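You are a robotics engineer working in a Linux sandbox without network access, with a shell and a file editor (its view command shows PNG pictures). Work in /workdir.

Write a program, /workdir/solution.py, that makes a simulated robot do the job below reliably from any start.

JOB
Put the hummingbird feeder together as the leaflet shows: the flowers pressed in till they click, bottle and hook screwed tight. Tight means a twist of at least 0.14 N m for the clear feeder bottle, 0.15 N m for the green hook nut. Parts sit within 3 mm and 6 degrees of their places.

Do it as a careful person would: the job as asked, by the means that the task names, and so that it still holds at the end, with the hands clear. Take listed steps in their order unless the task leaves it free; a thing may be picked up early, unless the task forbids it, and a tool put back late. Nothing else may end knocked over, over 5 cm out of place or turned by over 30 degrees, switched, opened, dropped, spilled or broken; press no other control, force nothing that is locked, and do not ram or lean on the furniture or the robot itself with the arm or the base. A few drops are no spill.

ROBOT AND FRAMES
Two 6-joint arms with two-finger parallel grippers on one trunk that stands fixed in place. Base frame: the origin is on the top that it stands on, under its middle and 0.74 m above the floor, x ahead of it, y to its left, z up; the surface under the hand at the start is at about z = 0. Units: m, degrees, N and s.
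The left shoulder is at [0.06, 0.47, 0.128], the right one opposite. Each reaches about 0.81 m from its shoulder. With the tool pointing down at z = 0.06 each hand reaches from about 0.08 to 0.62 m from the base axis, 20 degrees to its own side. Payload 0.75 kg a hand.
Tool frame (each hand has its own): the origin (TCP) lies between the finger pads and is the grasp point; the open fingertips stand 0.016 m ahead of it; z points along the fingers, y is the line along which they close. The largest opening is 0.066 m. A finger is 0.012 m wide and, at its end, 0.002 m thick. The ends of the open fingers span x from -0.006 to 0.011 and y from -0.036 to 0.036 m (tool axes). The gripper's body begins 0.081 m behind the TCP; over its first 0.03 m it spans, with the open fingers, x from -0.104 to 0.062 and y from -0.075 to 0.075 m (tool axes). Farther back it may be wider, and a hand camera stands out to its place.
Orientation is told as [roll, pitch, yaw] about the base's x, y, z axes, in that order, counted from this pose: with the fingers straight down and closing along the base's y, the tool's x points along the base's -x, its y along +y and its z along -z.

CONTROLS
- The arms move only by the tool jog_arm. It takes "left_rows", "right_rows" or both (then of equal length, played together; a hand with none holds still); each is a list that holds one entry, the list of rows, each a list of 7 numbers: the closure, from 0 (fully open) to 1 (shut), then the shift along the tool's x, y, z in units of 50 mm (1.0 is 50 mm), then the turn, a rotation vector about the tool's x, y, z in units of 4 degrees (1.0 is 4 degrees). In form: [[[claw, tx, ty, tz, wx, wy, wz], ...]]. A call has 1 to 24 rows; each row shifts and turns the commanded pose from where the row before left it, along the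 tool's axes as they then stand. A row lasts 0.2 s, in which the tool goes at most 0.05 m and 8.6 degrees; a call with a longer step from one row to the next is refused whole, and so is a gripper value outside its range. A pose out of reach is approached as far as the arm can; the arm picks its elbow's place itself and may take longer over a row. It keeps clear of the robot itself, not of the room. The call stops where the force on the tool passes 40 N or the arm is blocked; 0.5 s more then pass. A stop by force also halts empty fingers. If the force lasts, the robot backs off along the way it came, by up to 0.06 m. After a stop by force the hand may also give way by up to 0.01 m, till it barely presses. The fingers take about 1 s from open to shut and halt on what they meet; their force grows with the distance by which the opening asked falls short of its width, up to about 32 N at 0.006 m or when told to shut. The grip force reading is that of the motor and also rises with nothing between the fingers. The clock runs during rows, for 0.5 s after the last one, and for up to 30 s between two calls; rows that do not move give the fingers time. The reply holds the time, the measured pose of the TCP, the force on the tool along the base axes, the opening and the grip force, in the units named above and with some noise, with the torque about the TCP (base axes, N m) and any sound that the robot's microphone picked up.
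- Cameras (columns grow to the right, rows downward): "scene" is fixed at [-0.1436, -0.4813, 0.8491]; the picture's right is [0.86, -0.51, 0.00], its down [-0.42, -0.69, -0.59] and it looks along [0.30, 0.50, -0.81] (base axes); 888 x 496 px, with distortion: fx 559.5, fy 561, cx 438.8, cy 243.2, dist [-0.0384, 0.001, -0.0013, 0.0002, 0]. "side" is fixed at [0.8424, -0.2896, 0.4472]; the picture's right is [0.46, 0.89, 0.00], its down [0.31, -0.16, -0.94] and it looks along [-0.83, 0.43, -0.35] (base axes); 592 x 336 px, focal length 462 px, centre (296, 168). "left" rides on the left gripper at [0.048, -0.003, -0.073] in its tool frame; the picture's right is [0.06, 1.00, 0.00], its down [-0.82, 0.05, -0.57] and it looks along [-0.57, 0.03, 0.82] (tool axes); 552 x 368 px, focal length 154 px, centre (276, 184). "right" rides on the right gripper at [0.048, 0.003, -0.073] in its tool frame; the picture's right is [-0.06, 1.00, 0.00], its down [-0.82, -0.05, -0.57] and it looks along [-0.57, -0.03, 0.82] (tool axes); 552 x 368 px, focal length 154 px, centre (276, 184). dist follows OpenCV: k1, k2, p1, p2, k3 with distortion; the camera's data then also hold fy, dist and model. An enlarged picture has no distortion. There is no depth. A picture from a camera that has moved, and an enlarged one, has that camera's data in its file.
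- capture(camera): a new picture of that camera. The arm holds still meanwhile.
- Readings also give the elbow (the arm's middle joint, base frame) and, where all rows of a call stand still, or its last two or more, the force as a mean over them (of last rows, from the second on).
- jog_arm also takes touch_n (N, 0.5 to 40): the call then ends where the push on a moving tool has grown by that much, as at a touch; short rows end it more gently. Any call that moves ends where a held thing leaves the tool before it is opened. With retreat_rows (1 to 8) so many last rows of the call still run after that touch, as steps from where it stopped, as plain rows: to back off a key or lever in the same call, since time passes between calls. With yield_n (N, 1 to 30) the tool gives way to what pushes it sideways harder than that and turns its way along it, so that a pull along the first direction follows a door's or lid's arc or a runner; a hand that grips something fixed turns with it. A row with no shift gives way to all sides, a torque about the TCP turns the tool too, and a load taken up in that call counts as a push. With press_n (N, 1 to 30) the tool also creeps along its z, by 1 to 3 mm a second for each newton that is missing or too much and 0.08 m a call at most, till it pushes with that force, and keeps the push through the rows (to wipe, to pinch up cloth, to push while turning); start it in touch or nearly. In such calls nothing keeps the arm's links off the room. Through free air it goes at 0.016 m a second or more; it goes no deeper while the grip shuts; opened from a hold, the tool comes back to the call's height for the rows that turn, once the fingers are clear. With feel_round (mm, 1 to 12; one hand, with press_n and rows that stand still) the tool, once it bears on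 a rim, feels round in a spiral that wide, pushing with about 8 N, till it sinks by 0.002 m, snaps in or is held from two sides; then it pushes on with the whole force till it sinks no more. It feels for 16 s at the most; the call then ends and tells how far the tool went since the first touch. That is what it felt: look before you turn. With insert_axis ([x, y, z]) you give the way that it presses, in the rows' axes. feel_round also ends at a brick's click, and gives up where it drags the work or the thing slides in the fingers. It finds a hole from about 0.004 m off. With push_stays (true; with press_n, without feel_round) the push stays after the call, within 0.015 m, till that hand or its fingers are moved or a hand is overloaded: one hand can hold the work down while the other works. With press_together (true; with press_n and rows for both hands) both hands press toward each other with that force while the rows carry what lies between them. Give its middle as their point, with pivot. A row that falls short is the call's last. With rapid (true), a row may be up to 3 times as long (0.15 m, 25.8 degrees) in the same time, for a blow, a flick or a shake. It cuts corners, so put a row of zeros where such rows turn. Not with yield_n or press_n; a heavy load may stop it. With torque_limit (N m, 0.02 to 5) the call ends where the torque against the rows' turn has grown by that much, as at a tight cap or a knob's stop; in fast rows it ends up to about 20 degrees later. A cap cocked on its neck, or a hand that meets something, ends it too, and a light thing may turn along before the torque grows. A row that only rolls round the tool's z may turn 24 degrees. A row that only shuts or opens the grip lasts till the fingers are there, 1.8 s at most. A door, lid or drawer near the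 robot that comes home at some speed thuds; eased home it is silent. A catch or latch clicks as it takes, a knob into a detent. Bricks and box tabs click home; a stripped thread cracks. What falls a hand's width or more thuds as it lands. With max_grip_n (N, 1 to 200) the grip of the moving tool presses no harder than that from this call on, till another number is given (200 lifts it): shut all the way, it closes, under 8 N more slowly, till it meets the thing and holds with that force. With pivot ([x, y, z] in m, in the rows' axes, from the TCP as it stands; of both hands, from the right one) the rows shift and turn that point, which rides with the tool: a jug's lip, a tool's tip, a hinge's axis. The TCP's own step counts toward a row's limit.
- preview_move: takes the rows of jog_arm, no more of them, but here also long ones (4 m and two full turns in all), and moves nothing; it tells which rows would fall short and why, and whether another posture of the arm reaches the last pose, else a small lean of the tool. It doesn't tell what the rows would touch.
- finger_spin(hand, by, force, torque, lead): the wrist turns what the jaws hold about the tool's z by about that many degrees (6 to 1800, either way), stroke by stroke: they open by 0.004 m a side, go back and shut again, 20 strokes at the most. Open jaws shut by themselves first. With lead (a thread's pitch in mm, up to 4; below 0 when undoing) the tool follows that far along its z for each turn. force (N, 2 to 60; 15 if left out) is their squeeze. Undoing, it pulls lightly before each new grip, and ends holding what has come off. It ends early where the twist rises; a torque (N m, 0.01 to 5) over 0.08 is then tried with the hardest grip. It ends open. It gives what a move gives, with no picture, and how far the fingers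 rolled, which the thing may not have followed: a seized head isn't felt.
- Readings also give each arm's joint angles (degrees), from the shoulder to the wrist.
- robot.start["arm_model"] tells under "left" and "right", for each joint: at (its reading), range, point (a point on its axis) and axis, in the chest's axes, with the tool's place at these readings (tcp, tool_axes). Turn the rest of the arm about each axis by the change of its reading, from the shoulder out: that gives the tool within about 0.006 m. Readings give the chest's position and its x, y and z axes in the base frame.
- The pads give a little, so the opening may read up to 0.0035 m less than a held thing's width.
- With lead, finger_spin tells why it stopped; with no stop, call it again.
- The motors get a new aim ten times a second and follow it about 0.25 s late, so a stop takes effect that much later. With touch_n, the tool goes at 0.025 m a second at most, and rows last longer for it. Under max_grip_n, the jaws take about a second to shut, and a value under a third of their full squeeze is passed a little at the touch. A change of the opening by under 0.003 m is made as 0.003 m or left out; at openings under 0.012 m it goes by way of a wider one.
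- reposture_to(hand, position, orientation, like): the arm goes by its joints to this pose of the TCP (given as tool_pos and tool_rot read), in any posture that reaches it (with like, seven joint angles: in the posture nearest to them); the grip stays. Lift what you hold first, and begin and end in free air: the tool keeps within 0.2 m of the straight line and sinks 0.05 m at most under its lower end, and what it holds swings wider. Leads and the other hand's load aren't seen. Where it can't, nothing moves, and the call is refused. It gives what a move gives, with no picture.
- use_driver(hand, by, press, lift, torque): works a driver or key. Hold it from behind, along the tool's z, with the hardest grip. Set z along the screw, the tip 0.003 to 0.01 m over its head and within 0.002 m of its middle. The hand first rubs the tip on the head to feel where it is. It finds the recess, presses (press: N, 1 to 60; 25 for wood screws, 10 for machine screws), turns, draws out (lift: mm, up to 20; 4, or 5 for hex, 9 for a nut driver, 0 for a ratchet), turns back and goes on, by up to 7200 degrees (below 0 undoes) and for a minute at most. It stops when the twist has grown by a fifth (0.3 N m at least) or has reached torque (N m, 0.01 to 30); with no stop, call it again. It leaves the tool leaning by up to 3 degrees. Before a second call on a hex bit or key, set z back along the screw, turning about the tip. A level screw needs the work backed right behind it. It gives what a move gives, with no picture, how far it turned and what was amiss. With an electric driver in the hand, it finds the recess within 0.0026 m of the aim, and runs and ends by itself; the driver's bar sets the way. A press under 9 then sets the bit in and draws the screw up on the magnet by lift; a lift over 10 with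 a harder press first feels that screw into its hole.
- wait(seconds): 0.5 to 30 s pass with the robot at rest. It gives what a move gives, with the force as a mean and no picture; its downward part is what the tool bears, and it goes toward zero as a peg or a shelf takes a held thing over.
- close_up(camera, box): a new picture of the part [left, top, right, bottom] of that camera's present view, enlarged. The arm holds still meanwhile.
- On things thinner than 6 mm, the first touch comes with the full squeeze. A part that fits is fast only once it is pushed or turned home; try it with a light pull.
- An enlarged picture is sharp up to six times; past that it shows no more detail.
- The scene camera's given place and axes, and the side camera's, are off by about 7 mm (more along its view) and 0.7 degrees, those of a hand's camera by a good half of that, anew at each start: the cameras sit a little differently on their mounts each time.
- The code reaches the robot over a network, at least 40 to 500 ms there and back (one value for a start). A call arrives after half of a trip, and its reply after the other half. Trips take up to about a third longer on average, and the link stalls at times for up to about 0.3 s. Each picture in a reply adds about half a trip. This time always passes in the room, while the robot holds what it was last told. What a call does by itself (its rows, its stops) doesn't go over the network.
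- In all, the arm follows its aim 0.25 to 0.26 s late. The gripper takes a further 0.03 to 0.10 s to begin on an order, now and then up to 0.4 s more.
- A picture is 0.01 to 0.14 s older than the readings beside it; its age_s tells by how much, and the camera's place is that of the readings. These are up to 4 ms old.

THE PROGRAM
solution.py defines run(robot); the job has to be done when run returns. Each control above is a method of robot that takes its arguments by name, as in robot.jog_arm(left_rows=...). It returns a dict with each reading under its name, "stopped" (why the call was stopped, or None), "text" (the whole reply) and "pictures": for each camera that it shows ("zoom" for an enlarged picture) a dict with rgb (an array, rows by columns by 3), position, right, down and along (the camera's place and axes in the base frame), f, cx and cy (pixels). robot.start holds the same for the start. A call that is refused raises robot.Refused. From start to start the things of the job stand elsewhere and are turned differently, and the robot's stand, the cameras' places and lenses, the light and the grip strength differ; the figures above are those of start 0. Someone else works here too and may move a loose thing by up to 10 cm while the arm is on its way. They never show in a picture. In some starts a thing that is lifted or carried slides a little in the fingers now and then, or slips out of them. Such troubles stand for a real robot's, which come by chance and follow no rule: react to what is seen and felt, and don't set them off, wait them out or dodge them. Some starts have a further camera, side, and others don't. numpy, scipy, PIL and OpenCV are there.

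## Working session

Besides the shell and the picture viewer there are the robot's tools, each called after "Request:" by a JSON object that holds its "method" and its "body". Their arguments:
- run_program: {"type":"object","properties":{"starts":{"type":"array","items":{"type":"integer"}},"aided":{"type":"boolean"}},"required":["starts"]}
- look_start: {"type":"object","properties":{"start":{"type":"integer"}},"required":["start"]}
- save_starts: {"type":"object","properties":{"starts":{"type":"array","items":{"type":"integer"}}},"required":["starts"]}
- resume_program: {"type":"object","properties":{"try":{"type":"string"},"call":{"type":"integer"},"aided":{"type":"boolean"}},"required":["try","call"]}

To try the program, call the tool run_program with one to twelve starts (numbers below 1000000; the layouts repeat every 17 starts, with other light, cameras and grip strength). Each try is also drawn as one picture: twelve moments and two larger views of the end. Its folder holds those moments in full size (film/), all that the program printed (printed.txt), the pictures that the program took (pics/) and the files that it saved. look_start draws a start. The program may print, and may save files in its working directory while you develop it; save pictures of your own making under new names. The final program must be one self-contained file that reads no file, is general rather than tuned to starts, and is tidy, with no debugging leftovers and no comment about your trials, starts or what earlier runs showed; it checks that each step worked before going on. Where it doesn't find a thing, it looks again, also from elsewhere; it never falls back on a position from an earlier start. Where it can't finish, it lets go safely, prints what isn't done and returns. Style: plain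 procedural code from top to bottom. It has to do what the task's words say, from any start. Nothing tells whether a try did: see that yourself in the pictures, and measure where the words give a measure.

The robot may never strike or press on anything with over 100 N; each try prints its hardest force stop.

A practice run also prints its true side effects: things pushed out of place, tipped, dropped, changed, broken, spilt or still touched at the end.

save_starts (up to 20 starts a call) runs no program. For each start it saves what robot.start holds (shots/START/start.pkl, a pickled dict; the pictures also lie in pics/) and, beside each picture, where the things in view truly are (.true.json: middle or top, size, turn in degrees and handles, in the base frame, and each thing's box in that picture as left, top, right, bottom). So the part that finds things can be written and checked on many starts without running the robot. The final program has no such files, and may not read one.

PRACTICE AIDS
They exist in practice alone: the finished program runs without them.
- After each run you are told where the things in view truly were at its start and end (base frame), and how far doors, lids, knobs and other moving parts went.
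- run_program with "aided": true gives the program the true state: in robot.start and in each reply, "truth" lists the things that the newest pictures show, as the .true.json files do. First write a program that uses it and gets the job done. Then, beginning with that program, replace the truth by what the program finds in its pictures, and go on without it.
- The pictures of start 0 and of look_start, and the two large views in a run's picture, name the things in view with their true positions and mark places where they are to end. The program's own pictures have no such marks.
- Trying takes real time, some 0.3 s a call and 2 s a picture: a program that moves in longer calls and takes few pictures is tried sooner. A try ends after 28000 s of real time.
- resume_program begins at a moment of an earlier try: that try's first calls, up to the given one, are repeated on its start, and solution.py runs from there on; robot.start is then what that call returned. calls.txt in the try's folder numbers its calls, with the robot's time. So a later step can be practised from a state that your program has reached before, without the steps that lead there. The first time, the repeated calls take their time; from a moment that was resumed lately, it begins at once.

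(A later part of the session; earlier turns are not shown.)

```bash
cd /workdir && cat src/00_head.py src/65_handle.py
```

```text
"""Put the hummingbird feeder together: perch ring, four flowers, bottle, roof and hook nut, in the leaflet's order.

The fixed cameras tell roughly where the parts stand. The hands' cameras then fit a model of each part to its edges,
and a held part is lined up with the feeder in one and the same picture, so that the arms' errors drop out.
Each step is checked by sight, sound or torque. After a failure the hand gets clear, looks again and tries anew.

Poses are 4 x 4 matrices in the base frame, in metres. An "arm" is a dict of what is known of one arm and its load,
the "cell" a dict of what is known of the table: "at" has the parts that stand on it, "fitted" those on the feeder,
and "loose" the pose (in the dish's frame) of a part that is on the feeder but not yet seen to be home.
"""
import cv2
import numpy as np
from scipy.spatial.transform import Rotation

MM = 0.001
UP = np.array([0.0, 0.0, 1.0])
DOWNWARD = np.diag([-1.0, 1.0, -1.0])
HANDS = ("left", "right")


# ---------------------------------------------------------------- geometry

def turn(vector):
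    """Rotation matrix of a rotation vector in radians."""
    return Rotation.from_rotvec(vector).as_matrix()


def turn_of(matrix):
    return Rotation.from_matrix(matrix).as_rotvec()


def spin(degrees):
    return turn(UP * np.radians(degrees))


def unit(v):
    return v / np.maximum(np.linalg.norm(v, axis=-1, keepdims=True), 1e-12)


def size(v):
    return float(np.linalg.norm(v))


def swing(a, b):
    """Shortest rotation that takes direction a to direction b."""
    axis = np.cross(a, b)
    return turn(unit(axis) * np.arctan2(size(axis), float(np.dot(a, b))))


def angle_between(a, b):
    return float(np.degrees(np.arctan2(size(np.cross(a, b)), np.dot(a, b))))


def heading(v):
    return float(np.degrees(np.arctan2(v[1], v[0])))


def bearing(degrees):
    return spin(degrees)[:, 0]


def wrap(degrees, period=360.0):
    return (degrees + period / 2) % period - period / 2


def pose(position=(0.0, 0.0, 0.0), rotation=None):
    t = np.eye(4)
    t[:3, 3] = position
    if rotation is not None:
        t[:3, :3] = rotation
    return t


def inverse(t):
    return pose(-t[:3, :3].T @ t[:3, 3], t[:3, :3].T)


def place(t, points):
    return np.asarray(points, float) @ t[:3, :3].T + t[:3, 3]


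def shifted(t, by):
    return pose(t[:3, 3] + by, t[:3, :3])


def difference(a, b):
    """The shift and turn that take pose a to pose b."""
    return np.r_[b[:3, 3] - a[:3, 3], turn_of(b[:3, :3] @ a[:3, :3].T)]


def yaw_of(t):
    return heading((swing(t[:3, 2], UP) @ t[:3, :3])[:, 0])


def tilt_of(t):
    return angle_between(t[:3, 2], UP)


def upright(t):
    return pose(t[:3, 3], spin(yaw_of(t)))


def settled(t):
    """The pose of a part set upright, unless it has fallen."""
    return upright(t) if tilt_of(t) < 5 else t



# ---------------------------------------------------------------- handling parts

# How wide the fingers open for a part, how wide it is between them, and how far they sink round it.
GRIPS = {"dish": (0.048, 0.035, 0.016), "ring": (0.016, 0.006, 0.016), "flower": (0.04, 0.026, 0.009),
         "bottle": (FULL_OPENING, 0.051, 0.04), "roof": (0.04, 0.0215, 0.014), "nut": (0.04, 0.024, 0.02)}
STUD_GRIP = (0.03, 0.007, 0.012)
BOTTLE_GRIP, NUT_GRIP, HOOK_GRIP = 0.105, 0.0205, 0.0375
# A part has entered its opening when it is this far in; if it sinks this far under its aim, it is not lifted again.
ENTERED, SUNK = 3.4 * MM, 5.5 * MM
# How far the hand may lean with its fingertips near the top, and how far a part may be tilted for its usual holds.
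MOST_LEAN = 38
MOST_TILT = {"dish": 20, "ring": 30, "flower": 60, "bottle": 100, "roof": 30, "nut": 15}


def tip_hold(height, yaw, lean):
    """The tool in a part's frame, with its fingertips round the part's axis and no lower than that height."""
    return pose(UP * (height + 5 * MM * np.sin(np.radians(abs(lean)))), tilted(yaw, lean)) @ pose(-PAD)


def axial_holds(height, yaws):
    """Holds in which the wrist rolls about the part's axis."""
    return [(0.0, pose(UP * height, tilted(yaw, 0))) for yaw in yaws]


BOTTLE_HOLDS = [(0.1 * abs(lean - 15), tip_hold(0.1, yaw, lean))
                for yaw in range(0, 360, 15) for lean in (0, 15, 30, 45)]


def take(cell, arm, shape, holds, grip=None):
    """Grip a part with the easiest of these (cost, tool in the part's frame) holds, and lift it."""
    name = shape["name"]
    opening, width, above = arm["gripping"] = grip or GRIPS[name]
    tools = [settled(cell["at"][name]) @ hold for _, hold in holds]
    choices = [(cost + 40 * abs(tool[2, 1]), tool) for (cost, _), tool in zip(holds, tools)]
    cylinders = obstacles(cell, name)
    k = easiest(arm, choices, opening, cylinders, above + 0.025)
    if crowding(hand_balls(opening) * [1, 1, 1, 1, 0], choices[k][1], cylinders[cylinders[:, 4] < 1]) > 3 * MM:
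        raise Trouble(f"there is no room to grip the {name}")
    set_opening(arm, opening)
    travel(cell, arm, within_reach(arm, shifted(choices[k][1], UP * (above + 0.025))), LOW)
    for height in (above + 0.004, 0.004, 0.0, 0.0):
        goal = shifted(settled(follow_part(cell, arm, shape)) @ holds[k][1], UP * height)
        off = place(goal, PAD) - place(true_pose(arm), PAD)
        if np.degrees(size(difference(true_pose(arm), goal)[3:])) > 25:
            raise Trouble(f"the {name} is not turned as it was")
        if height == 0.0 and size(off[:2]) < 1.2 * MM and abs(off[2]) < 1.5 * MM:
            break
        if size(off) > 4 * MM:
            move(arm, goal, step=0.012)
        trim(arm, goal, PAD, *((1.5 * MM, 2.5 * MM) if height else (0.8 * MM, 1.2 * MM)), tries=2 if height else 4)
        if height == 0.0 and arm["force"][2] > TOUCH:
            ease_off(arm, true_pose(arm))
            break
    set_opening(arm, 0.0)
    jog(arm, still(arm, 2))
    if abs(arm["width"] - width) > 4 * MM:
        let_go(arm, opening, above + 0.02)
        raise Trouble(f"the fingers did not close on the {name}")
    stood = cell["at"].pop(name)
    arm.update(held=(shape, inverse(true_pose(arm)) @ settled(stood)), held_width=arm["width"], taken_at=stood)
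    move(arm, within_reach(arm, shifted(true_pose(arm), UP * 0.022)), step=0.006)
    check_held(arm)


def let_go(arm, opening, height):
    set_opening(arm, opening)
    arm["held"] = None
    rise(arm, height)


def foot(shape, where):
    """The height of a part's lowest point."""
    return min(where[2, 3], place(where, shape["edges"][:, :3])[:, 2].min())


def put_down(cell, arm, point):
    """Stand the held part on the bare top, as upright as the hand can lean."""
    shape, hold = arm["held"]
    opening, _, above = arm["gripping"]
    lean = turn_of(swing(hold[2, :3], -UP)) * (shape["solids"][:, 3].max() < 0.1)
    resting = pose(rotation=turn(unit(lean) * max(0.0, size(lean) - np.radians(MOST_LEAN))))
    choices = [(0.0, pose(point - UP * foot(shape, resting), spin(yaw)) @ resting @ inverse(hold))
               for yaw in range(0, 360, 15)]
    goal = choices[easiest(arm, choices, opening, obstacles(cell), 0.03)][1]
    travel(cell, arm, shifted(goal, UP * 0.008), LOW)
    measure_held(arm, look(arm, extent(*held_parts(arm)[0])))
    touch_down(arm, foot(*held_parts(arm)[0]) + 4 * MM)
    ease_off(arm, true_pose(arm))
    if foot(*held_parts(arm)[0]) > 0.015:
        raise Trouble(f"the {shape['name']} did not get down to the top")
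    cell["at"][shape["name"]] = held_parts(arm)[0][1]
    let_go(arm, opening, above + 0.02)


def aim_over(cell, arm, seat, height, tolerance, tries):
    """Bring the held part that high over its seat (in the dish's frame). Only the ring is turned to suit it."""
    shape, where = held_parts(arm)[0]
    target = shifted(cell["at"]["dish"] @ seat, UP * height)
    if shape is not RING:
        target = pose(target[:3, 3], swing(where[:3, 2], target[:3, 2]) @ where[:3, :3])
    goal, lead = target @ inverse(arm["held"][1]), arm["held"][1][:3, 3]
    if size(target[:3, 3] - where[:3, 3]) > 4 * MM:
        move(arm, goal, step=0.012)
    if true_pose(arm)[2, 3] > goal[2, 3] - SUNK:
        trim(arm, goal, lead, flat=tolerance, tall=1.6 * MM, tries=tries)


def line_up(cell, arm, seat, heights, tolerance):
    """Bring the held part over its seat, lower and lower, till it is seen to be in line or to have sunk in."""
    for height in heights + heights[-1:] * 3:
        last = height == heights[-1]
        aim_over(cell, arm, seat, height, tolerance * (0.8 if last else 1.5), 7 if last else 2)
        off = check_both(cell, arm, seat)
        if last and size(off[:2]) < (tolerance if off[2] > height - SUNK else 2 * MM):
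            break
    return off


def enter(cell, arm, seat, mouth, tolerance):
    """Let the held part well down into its opening, whose mouth is that high over the seat; try again if it misses."""
    where = cell["at"]["dish"] @ seat
    allowing = inverse(cell["at"]["dish"]) @ shifted(where, -arc_drift(arm, where[:3, 3]))
    for _ in range(8):
        off = line_up(cell, arm, allowing, [mouth + 3 * MM], tolerance)
        touch_down(arm, off[2] - mouth + ENTERED + 2 * MM)
        off = check_both(cell, arm, seat)
        if off[2] > mouth - ENTERED and size(off[:2]) < 1.6 * MM:
            stance = true_pose(arm)
            bear_down(arm, stance, 10, 2)
            ease_off(arm, stance)
            off = check_both(cell, arm, seat)
        if off[2] < mouth - ENTERED and size(off[:2]) < 2 * MM:
            return off
        sink(arm, min(off[2] - mouth, 0.0) - 4 * MM)
    raise Trouble(f"the {arm['held'][0]['name']} did not go in")


def carry_over(cell, arm, seats, height):
    """Carry the held part to that height over the easiest of these (cost, seat) choices. Returns the seat."""
    choices = [(cost, upright(cell["at"]["dish"]) @ seat @ inverse(arm["held"][1])) for cost, seat in seats]
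    k = easiest(arm, choices, GRIPS[arm["held"][0]["name"]][0], obstacles(cell), height)
    cell["seat"] = seats[k][1]
    travel(cell, arm, within_reach(arm, shifted(choices[k][1], UP * height)), LOW)
    check_both(cell, arm, seats[k][1])
    return seats[k][1]


def add_to_feeder(cell, shape, seat):
    cell["fitted"].append((shape, seat))
    cell.update(feeder=joined(cell["feeder"], shape, seat), loose=None, seat=None)


# ---------------------------------------------------------------- screwing

TIGHT = 0.23


def with_room_to_roll(cell, arm, height):
    """Seats at that height, each with a cost that grows as the wrist has less room to roll clockwise from it."""
    seats = [pose(UP * height, spin(yaw)) for yaw in range(0, 360, 15)]
    tools = [upright(cell["at"]["dish"]) @ seat @ inverse(arm["held"][1]) for seat in seats]
    return [(6 * roll_sense(arm) * posture(arm, tool)[0][ROLL], seat) for tool, seat in zip(tools, seats)]


def regrip(arm, height, degrees=None, beside=0.0):
    """Open, roll the wrist (all the way back, if not told) and grip the part on the feeder anew along its axis."""
    shape, where = held_parts(arm)[0]
    set_opening(arm, FULL_OPENING)
    for rolled in (False, True):
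        goal = pose(where[:3, 3] + UP * height, tilted(heading(true_pose(arm)[:3, 1]) - 90, 0)) @ pose((-beside, 0, 0))
        if size(difference(true_pose(arm), goal) * [1, 1, 1, 0.05, 0.05, 0]) > 4 * MM:
            move(arm, goal, step=0.008)
        if not rolled:
            roll(arm, roll_room(arm) - 335 if degrees is None else degrees, 16)
    trim(arm, goal, flat=1.4 * MM, tall=1.8 * MM, tilt=1.3, tries=5)
    set_opening(arm, 0.0)
    arm.update(held=(shape, inverse(true_pose(arm)) @ where), held_width=arm["width"])


def run_down(cell, arm, seat, grip_height, force):
    """Turn the held part clockwise, stroke by stroke, till it is felt and seen to have met its seat."""
    before = np.inf
    for _ in range(7):
        stance, met = true_pose(arm), False
        while roll_room(arm) > 30 and not met:
            bear_down(arm, stance, force, 2)
            met = roll(arm, min(roll_room(arm), 130), 6, torque_limit=0.08)["stopped"] or twist(arm) > 0.12
        ease_off(arm, stance)
        height = check_both(cell, arm, seat)[2]
        if height < 1.5 * MM and (met or height > before - 0.7 * MM):
            return
        before = height
        regrip(arm, grip_height)
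    raise Trouble(f"the {arm['held'][0]['name']} did not screw down")


def tighten(arm, force):
    """Twist in small steps, pressing ever harder so that the feeder cannot turn along. Returns whether it got tight."""
    stance, twists, tight = true_pose(arm), [0.0], False
    bear_down(arm, stance, force)
    while not tight and roll_room(arm) > 3 and len(twists) < 24:
        roll(arm, min(roll_room(arm), 2.0 if twists[-1] > 0.14 else 4.0), 1.5)
        twists.append(twist(arm))
        tight = np.mean(twists[-2:]) > TIGHT or len(twists) > 10 and np.mean(twists[-6:]) > 0.85 * TIGHT
        bear_down(arm, stance, force + min(sum(t > 0.14 for t in twists), 5), 0 if tight else 1)
    ease_off(arm, stance)
    return tight


# ---------------------------------------------------------------- making room to work

# How far from an arm's shoulder the feeder may stand for that arm to fit each part.
WORKING_REACH = {"ring": 0.63, "flower": 0.56, "bottle": 0.55, "roof": 0.595, "nut": 0.512}
NUT_CLEARANCE = 0.155


def breadth(cell, name):
    return max(row[2] for row in BULK["ring" if name == "dish" and cell["fitted"] else name]) * MM


def room_on_top(cell, but):
    """For each place of the map, how far the bare top reaches round it once these parts are gone."""
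    bare = cell["bare"].copy()
    for name, where in cell["at"].items():
        distance = np.linalg.norm(MAP[..., :2] - where[:2, 3], axis=-1)
        radius = breadth(cell, name)
        bare = bare | (distance < radius + 0.012) if name in but else bare & (distance > radius)
    bare = cv2.morphologyEx(np.uint8(bare), cv2.MORPH_CLOSE, np.ones((3, 3)))
    return cv2.distanceTransform(np.pad(bare, 1), cv2.DIST_L2, 5)[1:-1, 1:-1] * MAP_PITCH


def unfitness(cell, points):
    """By how much the feeder would stand amiss at these places for the arms to fit the parts that are left."""
    lacks = [0.125 - np.linalg.norm(points[..., :2], axis=-1), points[..., 0] - cell["span"][1] + 0.06]
    for name, reach in WORKING_REACH.items():
        if name in cell["at"] or holder(cell, name):
            arm = holder(cell, name) or nearest_arm(cell, cell["at"][name][:3, 3], True)
            lacks.append(stretch(arm, points) - reach)
    return np.max(lacks, axis=0)


def best_place(near, lack):
    """The place of the map that lacks least, and is nearest to a point."""
    costs = np.linalg.norm(MAP - near * [1, 1, 0], axis=-1) + 20 * lack
    return MAP[np.unravel_index(costs.argmin(), costs.shape)]


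def put_aside(cell, arm, keep_off=()):
    """Stand the held part on a free place near where it was taken, away from these (place, distance) pairs."""
    radius = breadth(cell, arm["held"][0]["name"])
    lack = np.maximum(max(radius + 0.015, 0.045) - room_on_top(cell, ()), 0) + np.maximum(stretch(arm, MAP) - 0.47, 0)
    lack += np.maximum(MAP[..., 0] - cell["span"][1] + max(radius, 0.04), 0) + np.maximum(0.05 - MAP[..., 0], 0)
    keep_off = [*keep_off, (np.zeros(3), 0.15), (arm["points"][1], 0.26)]
    keep_off += [(cell["at"][name][:3, 3], 0.13) for name in ("bottle", "dish") if name in cell["at"]]
    for point, distance in keep_off:
        lack += np.maximum(distance - np.linalg.norm(MAP[..., :2] - point[:2], axis=-1), 0)
    put_down(cell, arm, best_place(arm["taken_at"][:3, 3], lack))


def stand_up(cell, arm, shape):
    """Take a part that lies with the hand leaning one way, and put it down with the hand leaning the other way."""
    where = cell["at"][shape["name"]]
    middle = middle_of(shape, where) - UP * 2 * MM
    holds = [inverse(where) @ pose(middle, tilted(heading(where[:3, 2]) + yaw, lean)) @ pose(-PAD)
             for yaw in range(0, 360, 10) for lean in (MOST_LEAN, -MOST_LEAN)]
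    take(cell, arm, shape, [(angle_between(hold[:3, 2], -UP) + 100 * abs(hold[2, 1]), hold) for hold in holds])
    put_aside(cell, arm)


def find_to_take(cell, shape):
    """Find a part with the empty hand that is nearest to it, and stand it up if need be. Returns that arm."""
    for _ in range(4):
        arm = nearest_arm(cell, find(cell, shape)[:3, 3])
        if arm["hand"] != cell["working"]:
            find(cell, shape, arm)
        if tilt_of(cell["at"][shape["name"]]) < MOST_TILT[shape["name"]]:
            return call_up(cell, arm)
        stand_up(cell, call_up(cell, arm), shape)
    raise Trouble(f"the {shape['name']} would not stand")


def can_take(cell, name):
    """Whether a part stands within reach of an empty hand."""
    return name in cell["at"] and stretch(nearest_arm(cell, cell["at"][name][:3, 3]), cell["at"][name][:3, 3]) < 0.57


def move_nut(cell, feeder_places):
    """Stand the nut where a hand can come straight down on it past the roof."""
    holds = [(0.1 * abs(lean), tip_hold(4 * MM, yaw, lean)) for yaw in range(0, 360, 30) for lean in (0, 20, 35, -20)]
    arm = find_to_take(cell, NUT)
    take(cell, arm, NUT, holds)
    put_aside(cell, arm, [(point, NUT_CLEARANCE + 0.02) for point in feeder_places])


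def move_feeder(cell):
    """Stand the feeder where the arms can work on it."""
    gone = ("dish", "nut") if can_take(cell, "nut") else ("dish",)
    stood = cell["at"]["dish"][:3, 3]
    lack = np.maximum(unfitness(cell, MAP) + 0.012, 0) + np.maximum(0.092 - room_on_top(cell, gone), 0)
    point = best_place(stood, lack)
    if "nut" in gone and size(cell["at"]["nut"][:2, 3] - point[:2]) < 0.11:
        move_nut(cell, [point, stood])
    arm = find_to_take(cell, cell["feeder"])
    if unfitness(cell, cell["at"]["dish"][:3, 3]) < -0.006:
        return
    fitted = [shape["name"] for shape, _ in cell["fitted"]]
    if "roof" in fitted:
        holds = [(0.1 * lean, tip_hold(NUT_SEAT + 2.5 * MM, yaw, lean))
                 for yaw in range(0, 360, 30) for lean in (0, 20)]
        take(cell, arm, cell["feeder"], holds, STUD_GRIP)
    elif "bottle" in fitted:
        holds = [(cost, pose(UP * BOTTLE_SEAT) @ hold) for cost, hold in BOTTLE_HOLDS]
        take(cell, arm, cell["feeder"], holds, GRIPS["bottle"])
    else:
        take(cell, arm, cell["feeder"], [(0.0, tip_hold(30 * MM, yaw, 0)) for yaw in range(0, 360, 90)])
    put_down(cell, arm, point)


def make_room(cell):
    """Move the feeder and the nut if they stand amiss for what is left to do. Returns whether they did."""
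    far = unfitness(cell, cell["at"]["dish"][:3, 3]) > 0 and can_take(cell, "dish")
    if far:
        move_feeder(cell)
    near = can_take(cell, "nut") and size(cell["at"]["nut"][:2, 3] - cell["at"]["dish"][:2, 3]) < NUT_CLEARANCE
    if near:
        move_nut(cell, [cell["at"]["dish"][:3, 3]])
    return far or near


def fetch(cell, shape, holds):
    """Find a part and take it, unless a hand holds it already, and make room to fit it. Returns its arm."""
    arm = holder(cell, shape["name"])
    if arm:
        make_room(cell)
        check_held(arm)
        return call_up(cell, arm)
    arm = find_to_take(cell, shape)
    if make_room(cell):
        arm = find_to_take(cell, shape)
    take(cell, arm, shape, holds)
    return arm
```

```bash
cd /workdir && cat src/70_steps.py
```

```text
# ---------------------------------------------------------------- the leaflet's steps

RING_SEAT, FLOWER_DEPTH, BOTTLE_SEAT, ROOF_SEAT, NUT_SEAT = 6 * MM, 8 * MM, 27.7 * MM, 141.7 * MM, 175.5 * MM
COLLAR_TOP, STUD_TIP = 40 * MM, 187.7 * MM


def see_loose(cell, arm, shape):
    """Look at the part that was let go on the feeder. Returns its pose in the dish's frame."""
    cell["loose"] = inspect(cell, arm, shape, upright(cell["loose"]))
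    if cell["loose"] is None:
        cell["at"][shape["name"]] = pose(cell["at"]["dish"][:3, 3])
        raise Trouble(f"the {shape['name']} is not on the feeder")
    return cell["loose"]


def confirm(cell, arm, shape, position):
    """Count the part that was let go on the feeder as fitted, if it is seen to sit at that position."""
    found = see_loose(cell, arm, shape)
    askew = shape is RING and abs(wrap(yaw_of(found), RING["period"])) > 4.5 and cell["failures"] < 3
    if size(found[:3, 3] - position) > 2.2 * MM or tilt_of(found) > 4.5 or askew:
        if shape is RING:
            cell["at"]["ring"], cell["loose"] = cell["at"]["dish"] @ found, None
        raise Trouble(f"the {shape['name']} does not sit in its place")
    add_to_feeder(cell, shape, pose(position, spin(yaw_of(found))))


def put_ring(cell):
    if cell["loose"] is None:
        holds = [(0.0, pose(bearing(a) * 0.079 + UP * MM, tilted(a + side, 0)) @ pose(-PAD))
                 for a in range(15, 360, 30) for side in (90, -90)]
        arm = fetch(cell, RING, holds)
        seat = carry_over(cell, arm, [(0.0, pose(UP * RING_SEAT, spin(90 * k))) for k in range(4)], 0.055)
        line_up(cell, arm, seat, [0.036, 0.024], 1.0 * MM)
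        cell["loose"] = seat
        touch_down(arm, line_up(cell, arm, seat, [0.011, 0.004], 1.0 * MM)[2])
        ease_off(arm, true_pose(arm))
        let_go(arm, 0.014, 0.06)
    confirm(cell, cell["arms"][cell["working"]], RING, UP * RING_SEAT)


def press_till_click(arm, forces):
    """Press harder and harder till a click is heard."""
    stance = true_pose(arm)
    for force in forces:
        if "snap" not in arm["heard"]:
            bear_down(arm, stance, force, 1)
    ease_off(arm, stance)


def press_flower(cell, arm):
    """Press the flower that stands in its socket home with the shut fingertips."""
    holds = [tip_hold(0.023, yaw, 0) for yaw in range(0, 360, 30)]
    where = upright(cell["at"]["dish"] @ cell["loose"])
    hold = holds[easiest(arm, [(0.0, where @ hold) for hold in holds], 0.0, obstacles(cell), 0.02)]
    travel(cell, arm, shifted(where @ hold, UP * 0.012), LOW)
    goal = upright(cell["at"]["dish"] @ see_loose(cell, arm, FLOWER)) @ hold
    set_opening(arm, 0.0)
    move(arm, goal, step=0.008)
    trim(arm, goal, PAD, 1.2 * MM, 2 * MM)
    touch_down(arm, 0.009)
    press_till_click(arm, (10, 15, 20, 24, 27, 30, 32, 32))
    rise(arm, 0.03)
    set_opening(arm, GRIPS["flower"][0])


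def put_flower(cell):
    position = SOCKETS[len(cell["fitted"]) - 1] - UP * FLOWER_DEPTH
    if cell["loose"] is None:
        holds = [(0.12 * abs(lean), tip_hold(9.8 * MM, yaw, lean))
                 for yaw in range(18, 360, 36) for lean in (0, 10, -10, 20, -20)]
        arm = fetch(cell, FLOWER, holds)
        arm["heard"] = ""
        if len(cell["fitted"]) < 4:
            cell["at"]["flower"] = arm["taken_at"]
        seat = carry_over(cell, arm, [(0.0, pose(position, spin(yaw))) for yaw in range(0, 360, 15)], 0.03)
        off = enter(cell, arm, seat, FLOWER_DEPTH, 0.8 * MM)
        cell["loose"] = pose(position, over_seat(cell, arm, seat)[:3, :3])
        touch_down(arm, off[2])
        press_till_click(arm, (9, 9, 14, 16))
        let_go(arm, 0.036, 0.03)
    arm = cell["arms"][cell["working"]]
    if "snap" not in arm["heard"] or see_loose(cell, arm, FLOWER)[2, 3] > position[2] + 2 * MM:
        arm["heard"] = ""
        press_flower(cell, arm)
    if "snap" not in arm["heard"]:
        press_flower(cell, arm)
    confirm(cell, arm, FLOWER, position)


def grip_loose(cell, shape, height):
    """Grip the part that is loose on the feeder along its axis. Returns the arm."""
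    arm = cell["arms"][cell["working"]]
    if not arm["held"]:
        found = see_loose(cell, arm, shape)
        arm["held"] = (shape, inverse(true_pose(arm)) @ cell["at"]["dish"] @ found)
    regrip(arm, height)
    return arm


def put_bottle(cell):
    seat = pose(UP * BOTTLE_SEAT)
    if cell["loose"] is None:
        arm = fetch(cell, BOTTLE, BOTTLE_HOLDS)
        carry_over(cell, arm, [(0.0, seat @ pose(rotation=spin(yaw))) for yaw in range(0, 360, 15)], 0.035)
        enter(cell, arm, seat, COLLAR_TOP - BOTTLE_SEAT, 0.9 * MM)
        cell["loose"] = over_seat(cell, arm, seat)
        touch_down(arm, held_parts(arm)[0][1][2, 3] - BOTTLE_SEAT - 4 * MM)
        ease_off(arm, true_pose(arm))
    arm = grip_loose(cell, BOTTLE, BOTTLE_GRIP)
    check_both(cell, arm, seat)
    run_down(cell, arm, seat, BOTTLE_GRIP, 14)
    if roll_room(arm) < 70:
        regrip(arm, BOTTLE_GRIP, -180)
    if not tighten(arm, 18):
        raise Trouble("the bottle did not get tight")
    cell["loose"] = seat
    let_go(arm, FULL_OPENING, 0.08)
    confirm(cell, arm, BOTTLE, seat[:3, 3])


def stud_tip(cell, arm, drift=0.0):
    """Where the tip of the fitted bottle's stud is, as seen from here and put right by the drift of this view."""
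    where = shifted(upright(cell["at"]["dish"]) @ pose(UP * BOTTLE_SEAT), -drift)
    view = look(arm, extent(BOTTLE, where, 0.012)[BOTTLE["edges"][::3, 2] > 0.08])
    found, share, slack = where, 0.0, (0.01, 0.01, 2 * MM, 0.4, 0.4, 1.0)
    for aside in [np.zeros(3)] + [bearing(angle) * radius for radius in (0.006, 0.012) for angle in range(0, 360, 45)]:
        if share < 0.68:
            again = fit(BOTTLE, shifted(where, aside), view, (5, 2.5, 1.5, 1), slack, held_parts(arm))
            found, share = max((found, share), again, key=lambda entry: entry[1])
    if share < 0.55:
        raise Trouble("the bottle is no longer where it stood")
    return place(found, UP * (STUD_TIP - BOTTLE_SEAT)) + drift


def rehearse_roof(cell, arm):
    """The roof will hide the stud, so learn with the empty hand how a look from beside differs from one from above."""
    dish = upright(find(cell, cell["feeder"], arm))
    over = dish @ pose(UP * (STUD_TIP + 8 * MM))
    ways = [(yaw, lean) for yaw in range(0, 360, 20) for lean in (0, 12, 24, -12, -24, 36)]
    choices = [(0.1 * abs(lean), over @ tip_hold(22.5 * MM, yaw, lean)) for yaw, lean in ways]
    k = easiest(arm, choices, 0.04, obstacles(cell), 0.018)
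    above, lean = choices[k][1], ways[k][1]
    choices = []
    for aside in [bearing(angle) * 0.11 for angle in range(0, 360, 30)]:
        view = {**arm["wide"], "camera": shifted(above, aside) @ arm["mount"]}
        seen = outline(BOTTLE, dish @ pose(UP * BOTTLE_SEAT), view, [(ROOF, shifted(over, aside))])
        near_trunk = max(0.0, 0.11 - size(over[:2, 3] + aside[:2])) / MM
        choices.append((near_trunk - 0.1 * np.sum(seen["points"][:, 2] > 0.1), shifted(above, aside)))
    beside = choices[easiest(arm, choices, 0.04, obstacles(cell))][1]
    set_opening(arm, GRIPS["roof"][0])
    travel(cell, arm, shifted(above, -UP * 0.022), HIGH)
    follow_part(cell, arm, cell["feeder"])
    tip = stud_tip(cell, arm)
    move(arm, above)
    move(arm, beside)
    return {"lean": lean, "beside": beside, "offsets": arm["offsets"], "drift": tip - stud_tip(cell, arm)}


def lower_roof(cell):
    """Take the roof and let it down over the stud."""
    if holder(cell, "roof"):
        put_aside(cell, call_up(cell, holder(cell, "roof")))
    make_room(cell)
    arm = nearest_arm(cell, cell["at"]["roof"][:3, 3])
    rehearsal = rehearse_roof(cell, arm)
    find(cell, ROOF, arm)
    holds = [(0.0, tip_hold(22.5 * MM, yaw, rehearsal["lean"])) for yaw in range(0, 360, 20)]
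    take(cell, call_up(cell, arm), ROOF, holds)
    arm["offsets"] = rehearsal["offsets"]
    travel(cell, arm, rehearsal["beside"], LOW)
    tip = stud_tip(cell, arm, rehearsal["drift"])
    cell["at"]["dish"], cell["seat"] = pose(tip - UP * STUD_TIP, spin(yaw_of(cell["at"]["dish"]))), pose(UP * ROOF_SEAT)
    for k, aside in enumerate([np.zeros(3)] + [bearing(120 * k + 60 * (k // 3)) * 1.7 * MM for k in range(6)]):
        check_held(arm)
        mouth = place(arm["held"][1], UP * 17 * MM)
        straightened = swing(held_parts(arm)[0][1][:3, 2], UP) @ true_pose(arm)[:3, :3]
        goal = pose(tip + aside - arc_drift(arm, tip) + UP * 4 * MM, straightened) @ pose(-mouth)
        if k == 0:
            high = shifted(goal, UP * 0.038)
            move(arm, within_reach(arm, shifted(high, 0.75 * (true_pose(arm) - high)[:3, 3] * [1, 1, 0])))
            move(arm, within_reach(arm, high))
            move(arm, goal, step=0.012)
        trim(arm, goal, mouth, 0.7 * MM, 1.6 * MM, tries=8)
        touch_down(arm, place(true_pose(arm), mouth)[2] - tip[2] + 7 * MM)
        if place(true_pose(arm), mouth)[2] < tip[2] - 4 * MM:
            break
        sink(arm, -6 * MM)
    else:
        raise Trouble("the roof did not go onto the stud")
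    move(arm, shifted(true_pose(arm), UP * (ROOF_SEAT + 6 * MM - held_parts(arm)[0][1][2, 3])), step=0.004)
    touch_down(arm, held_parts(arm)[0][1][2, 3] - ROOF_SEAT + 8 * MM)
    rests = abs(held_parts(arm)[0][1][2, 3] - ROOF_SEAT) < 5.5 * MM
    ease_off(arm, true_pose(arm))
    if not rests:
        raise Trouble("the roof did not come to rest on the bottle")
    cell["loose"] = cell["seat"]
    let_go(arm, GRIPS["roof"][0], 0.03)


def put_roof(cell):
    if cell["loose"] is None:
        lower_roof(cell)
    arm, where = cell["arms"][cell["working"]], cell["at"]["dish"] @ pose(UP * ROOF_SEAT)
    for _ in range(3):
        view = look(arm, extent(ROOF, where))
        found, share = fit(ROOF, where, view, (6, 3, 1.5, 1), (5 * MM, 5 * MM, 5 * MM, 4, 4, 1))
        if share > GOOD_FIT["roof"] and abs(found[2, 3] - where[2, 3]) < 3 * MM and tilt_of(found) < 5:
            add_to_feeder(cell, ROOF, pose(UP * ROOF_SEAT))
            return
        rise(arm, 0.015)
    cell["at"]["roof"], cell["loose"] = pose(where[:3, 3] * [1, 1, 0]), None
    raise Trouble("the roof does not rest on the bottle")


def put_nut(cell):
    seat = pose(UP * NUT_SEAT)
    if cell["loose"] is None:
        arm = fetch(cell, NUT, axial_holds(NUT_GRIP, [a + b for a in (0, 180) for b in range(-45, 46, 15)]))
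        carry_over(cell, arm, with_room_to_roll(cell, arm, NUT_SEAT), 0.025)
        off = enter(cell, arm, seat, STUD_TIP - NUT_SEAT, 0.8 * MM)
        cell["loose"] = over_seat(cell, arm, seat)
        touch_down(arm, off[2] - 5 * MM)
    else:
        arm = grip_loose(cell, NUT, NUT_GRIP)
    run_down(cell, arm, seat, NUT_GRIP, 11)
    across = wrap(heading(true_pose(arm)[:3, 0]) - yaw_of(held_parts(arm)[0][1]), 180)
    regrip(arm, HOOK_GRIP, across - 180 * (roll_room(arm) - across < 90), 2 * MM)
    tight = tighten(arm, 24)
    cell["loose"] = pose(seat[:3, 3], over_seat(cell, arm, seat)[:3, :3])
    let_go(arm, GRIPS["nut"][0], 0.02)
    if not tight:
        raise Trouble("the nut did not get tight")
    confirm(cell, arm, NUT, seat[:3, 3])


# ---------------------------------------------------------------- the job

STEPS = ([("ring", put_ring)] + [("flower", put_flower)] * 4
         + [("bottle", put_bottle), ("roof", put_roof), ("nut", put_nut)])


def set_up(cell):
    """Get the arms out of the cameras' way, the outer one first, and learn how their own cameras sit and see."""
    for arm in sorted(cell["arms"].values(), key=lambda arm: -arm["read"][1, 3] * np.sign(arm["points"][1, 1])):
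        move(arm, within_reach(arm, shifted(true_pose(arm), UP * max(0.0, 0.3 - arm["read"][2, 3]))), rest=0)
        park(cell, arm)
        arm["balance"] = balance_of(cell["robot"].capture(camera=arm["hand"])["pictures"][arm["hand"]])
        for degrees in (30, -60, 30):
            if find_mount(arm):
                break
            roll(arm, degrees, 8)
        else:
            print(f"The {arm['hand']} camera does not show its fingertips clearly.")


def survey(cell):
    """Find the parts, and how far forward and back they stand."""
    set_up(cell)
    pictures = fixed_pictures(cell)
    for shape in (DISH, RING, ROOF, FLOWER, NUT, BOTTLE):
        points = sightings(cell, shape, pictures)
        if shape is BOTTLE and "flower" in cell["at"]:
            board = cell["at"]["flower"][:3, 3]
            points = [point for point in points if size(point - board) < 0.17] + [board]
        if points:
            cell["at"][shape["name"]] = pose(points[0])
    ends = [where[0, 3] + way * (breadth(cell, name) + 0.02) for name, where in cell["at"].items() for way in (-1, 1)]
    cell["span"] = (min(ends + [-0.05]), max(ends + [0.28]))
    for shape in (BOTTLE, RING, ROOF, NUT, DISH):
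        if shape["name"] not in cell["at"] or shape["name"] in ("bottle", "nut", "dish"):
            find(cell, shape, cell["arms"].get(cell["working"]))
    cell["surveyed"] = True
    make_room(cell)


def get_clear(cell):
    """Draw the working hand back. It lets go of a part that is on the feeder already, and notes where one fell."""
    arm = cell["arms"].get(cell["working"])
    if not arm:
        return
    jog(arm, still(arm, 2))
    if arm["held"] and arm["width"] < arm["held_width"] - 3 * MM and cell["loose"] is None:
        shape, where = held_parts(arm)[0]
        if cell["seat"] is not None and size((cell["at"]["dish"] @ cell["seat"] - where)[:2, 3]) < 0.012:
            cell["loose"] = cell["seat"]
        else:
            cell["at"][shape["name"]] = pose(where[:3, 3] * [1, 1, 0])
        let_go(arm, GRIPS[shape["name"]][0], 0.02)
    elif arm["held"] and cell["loose"] is not None:
        ease_off(arm, true_pose(arm))
        cell["loose"] = over_seat(cell, arm, cell["loose"])
        let_go(arm, GRIPS[arm["held"][0]["name"]][0], GRIPS[arm["held"][0]["name"]][2])
    elif cell["loose"] is None:
        if not arm["held"]:
            set_opening(arm, max(arm["width"], 0.03))
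        rise(arm, 0.07 if arm["held"] else 0.04)
    cell["seat"] = None


def recover(cell, wanted):
    """After a failure: get clear, see where the feeder is, and put down any part but the wanted one."""
    get_clear(cell)
    if holder(cell, "dish"):
        put_down(cell, holder(cell, "dish"), holder(cell, "dish")["taken_at"][:3, 3] * [1, 1, 0])
    if cell["surveyed"] and cell["loose"] is None:
        arm = cell["arms"].get(cell["working"])
        find(cell, cell["feeder"], arm if arm and not arm["held"] else None)
    for arm in cell["arms"].values():
        if arm["held"] and arm["held"][0]["name"] != wanted:
            put_aside(cell, call_up(cell, arm))


def leave(cell):
    """Put down whatever a hand still holds, and take the hands away."""
    if len(cell["fitted"]) < len(STEPS):
        get_clear(cell)
    for arm in cell["arms"].values():
        if arm["held"]:
            put_aside(cell, call_up(cell, arm))
    if cell["working"]:
        rise(cell["arms"][cell["working"]], 0.03)
        park(cell, cell["arms"][cell["working"]])


def succeeds(action, cell, *details):
    try:
        action(cell, *details)
        return True
    except (Trouble, cell["robot"].Refused) as trouble:
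        print(f"Trouble: {trouble}.")
        return False


def assemble(cell):
    while len(cell["fitted"]) < len(STEPS) and cell["failures"] < 6:
        name, step = STEPS[len(cell["fitted"])] if cell["surveyed"] else (None, survey)
        worked = (cell["failures"] == 0 or succeeds(recover, cell, name)) and succeeds(step, cell)
        cell["failures"] = 0 if worked else cell["failures"] + 1
        for arm in cell["arms"].values():
            arm["leeway"] = 1.5 * cell["failures"]
    for _ in range(3):
        if succeeds(leave, cell):
            break
    left = [name for name, _ in STEPS[len(cell["fitted"]):]]
    print("Not fitted: " + ", ".join(left) + "." if left else "The feeder is put together.")


def run(robot):
    assemble({"robot": robot, "arms": {hand: new_arm(robot, hand) for hand in HANDS}, "working": None,
              "surveyed": False, "at": {}, "span": (-0.5, 0.8), "bare": np.zeros(MAP.shape[:2], bool),
              "feeder": DISH, "fitted": [], "loose": None, "seat": None, "failures": 0})
```

```bash
cd /workdir && head -52 runs/039_start141/calls.txt | cut -c1-170; ls runs/039_start141/pics | head -30; cat tools/show.py
```

```text
1 1.3 s jog_arm
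2 3.7 s jog_arm
3 4.0 s capture
4 4.4 s close_up
5 6.1 s jog_arm
6 11.7 s jog_arm
7 13.1 s jog_arm
8 13.4 s capture
9 13.8 s close_up
10 14.3 s capture
11 14.7 s capture
12 23.7 s jog_arm
13 24.0 s capture
14 29.2 s jog_arm
15 29.5 s capture
16 29.9 s capture
17 35.9 s jog_arm
18 37.9 s jog_arm
19 38.2 s capture
20 38.6 s close_up
21 39.2 s close_up
22 39.8 s close_up
23 41.4 s jog_arm
24 41.7 s capture
25 42.1 s close_up
26 42.7 s close_up
27 43.2 s close_up
28 45.9 s jog_arm
29 46.2 s capture
30 46.6 s close_up
31 47.2 s close_up
32 48.7 s jog_arm
33 49.7 s jog_arm
34 51.7 s jog_arm
35 52.6 s jog_arm
36 54.0 s jog_arm
37 54.3 s capture
38 54.7 s close_up
39 56.0 s jog_arm
40 61.6 s jog_arm
41 63.3 s jog_arm
42 63.5 s capture
43 63.9 s close_up
44 64.5 s capture
45 64.9 s capture
46 69.9 s jog_arm
47 75.5 s jog_arm
48 76.7 s jog_arm
49 77.0 s capture
50 77.5 s close_up
51 78.8 s jog_arm
52 82.0 s jog_arm
000_left.json
000_left.png
000_right.json
000_right.png
000_scene.json
000_scene.png
000_side.json
000_side.png
003_right.json
003_right.png
004_zoom.json
004_zoom.png
010_left.json
010_left.png
011_zoom.json
011_zoom.png
012_scene.json
012_scene.png
013_side.json
013_side.png
016_right.json
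016_right.png
019_scene.json
019_scene.png
020_side.json
020_side.png
024_right.json
024_right.png
025_zoom.json
025_zoom.png
# usage: show.py rundir cols view numbers...   -> pics/a.png with fit overlays
exec(open('/workdir/tools/dev.py').read())
V=pickle.load(open('/workdir/runs/'+sys.argv[1].replace('runs/','')+'/views.pkl','rb')); ims=[]
for n in sys.argv[3:]:
    e=V[int(n.rstrip('r'))-1]; v=view_of(e['pic'],e['camera'],e['balance']); v['hidden']=np.unpackbits(e['hidden']).reshape(v['hidden'].shape).astype(np.float32)
    img=cv2.resize(e['pic']['rgb'],None,fx=1.5,fy=1.5,interpolation=cv2.INTER_CUBIC); best={}
    for f in e['fits']:
        if f[0] not in best or f[3]>best[f[0]][3]: best[f[0]]=f
    if not n.endswith('r'):
        for f in best.values(): draw((len(f)>6 and f[6]) or SHAPES[f[0]],f[2],v,img,others=[(SHAPES[a],b) for a,b in f[4]])
    cv2.putText(img,f"v{n} c{e['call']} "+' '.join(f'{f[0]} {f[3]:.2f}' for f in best.values()),(5,22),0,.7,(255,255,0),2); ims.append(img)
c=int(sys.argv[2]); sheet(ims,'/workdir/pics/a.png',c,min(700,1500//c))
```

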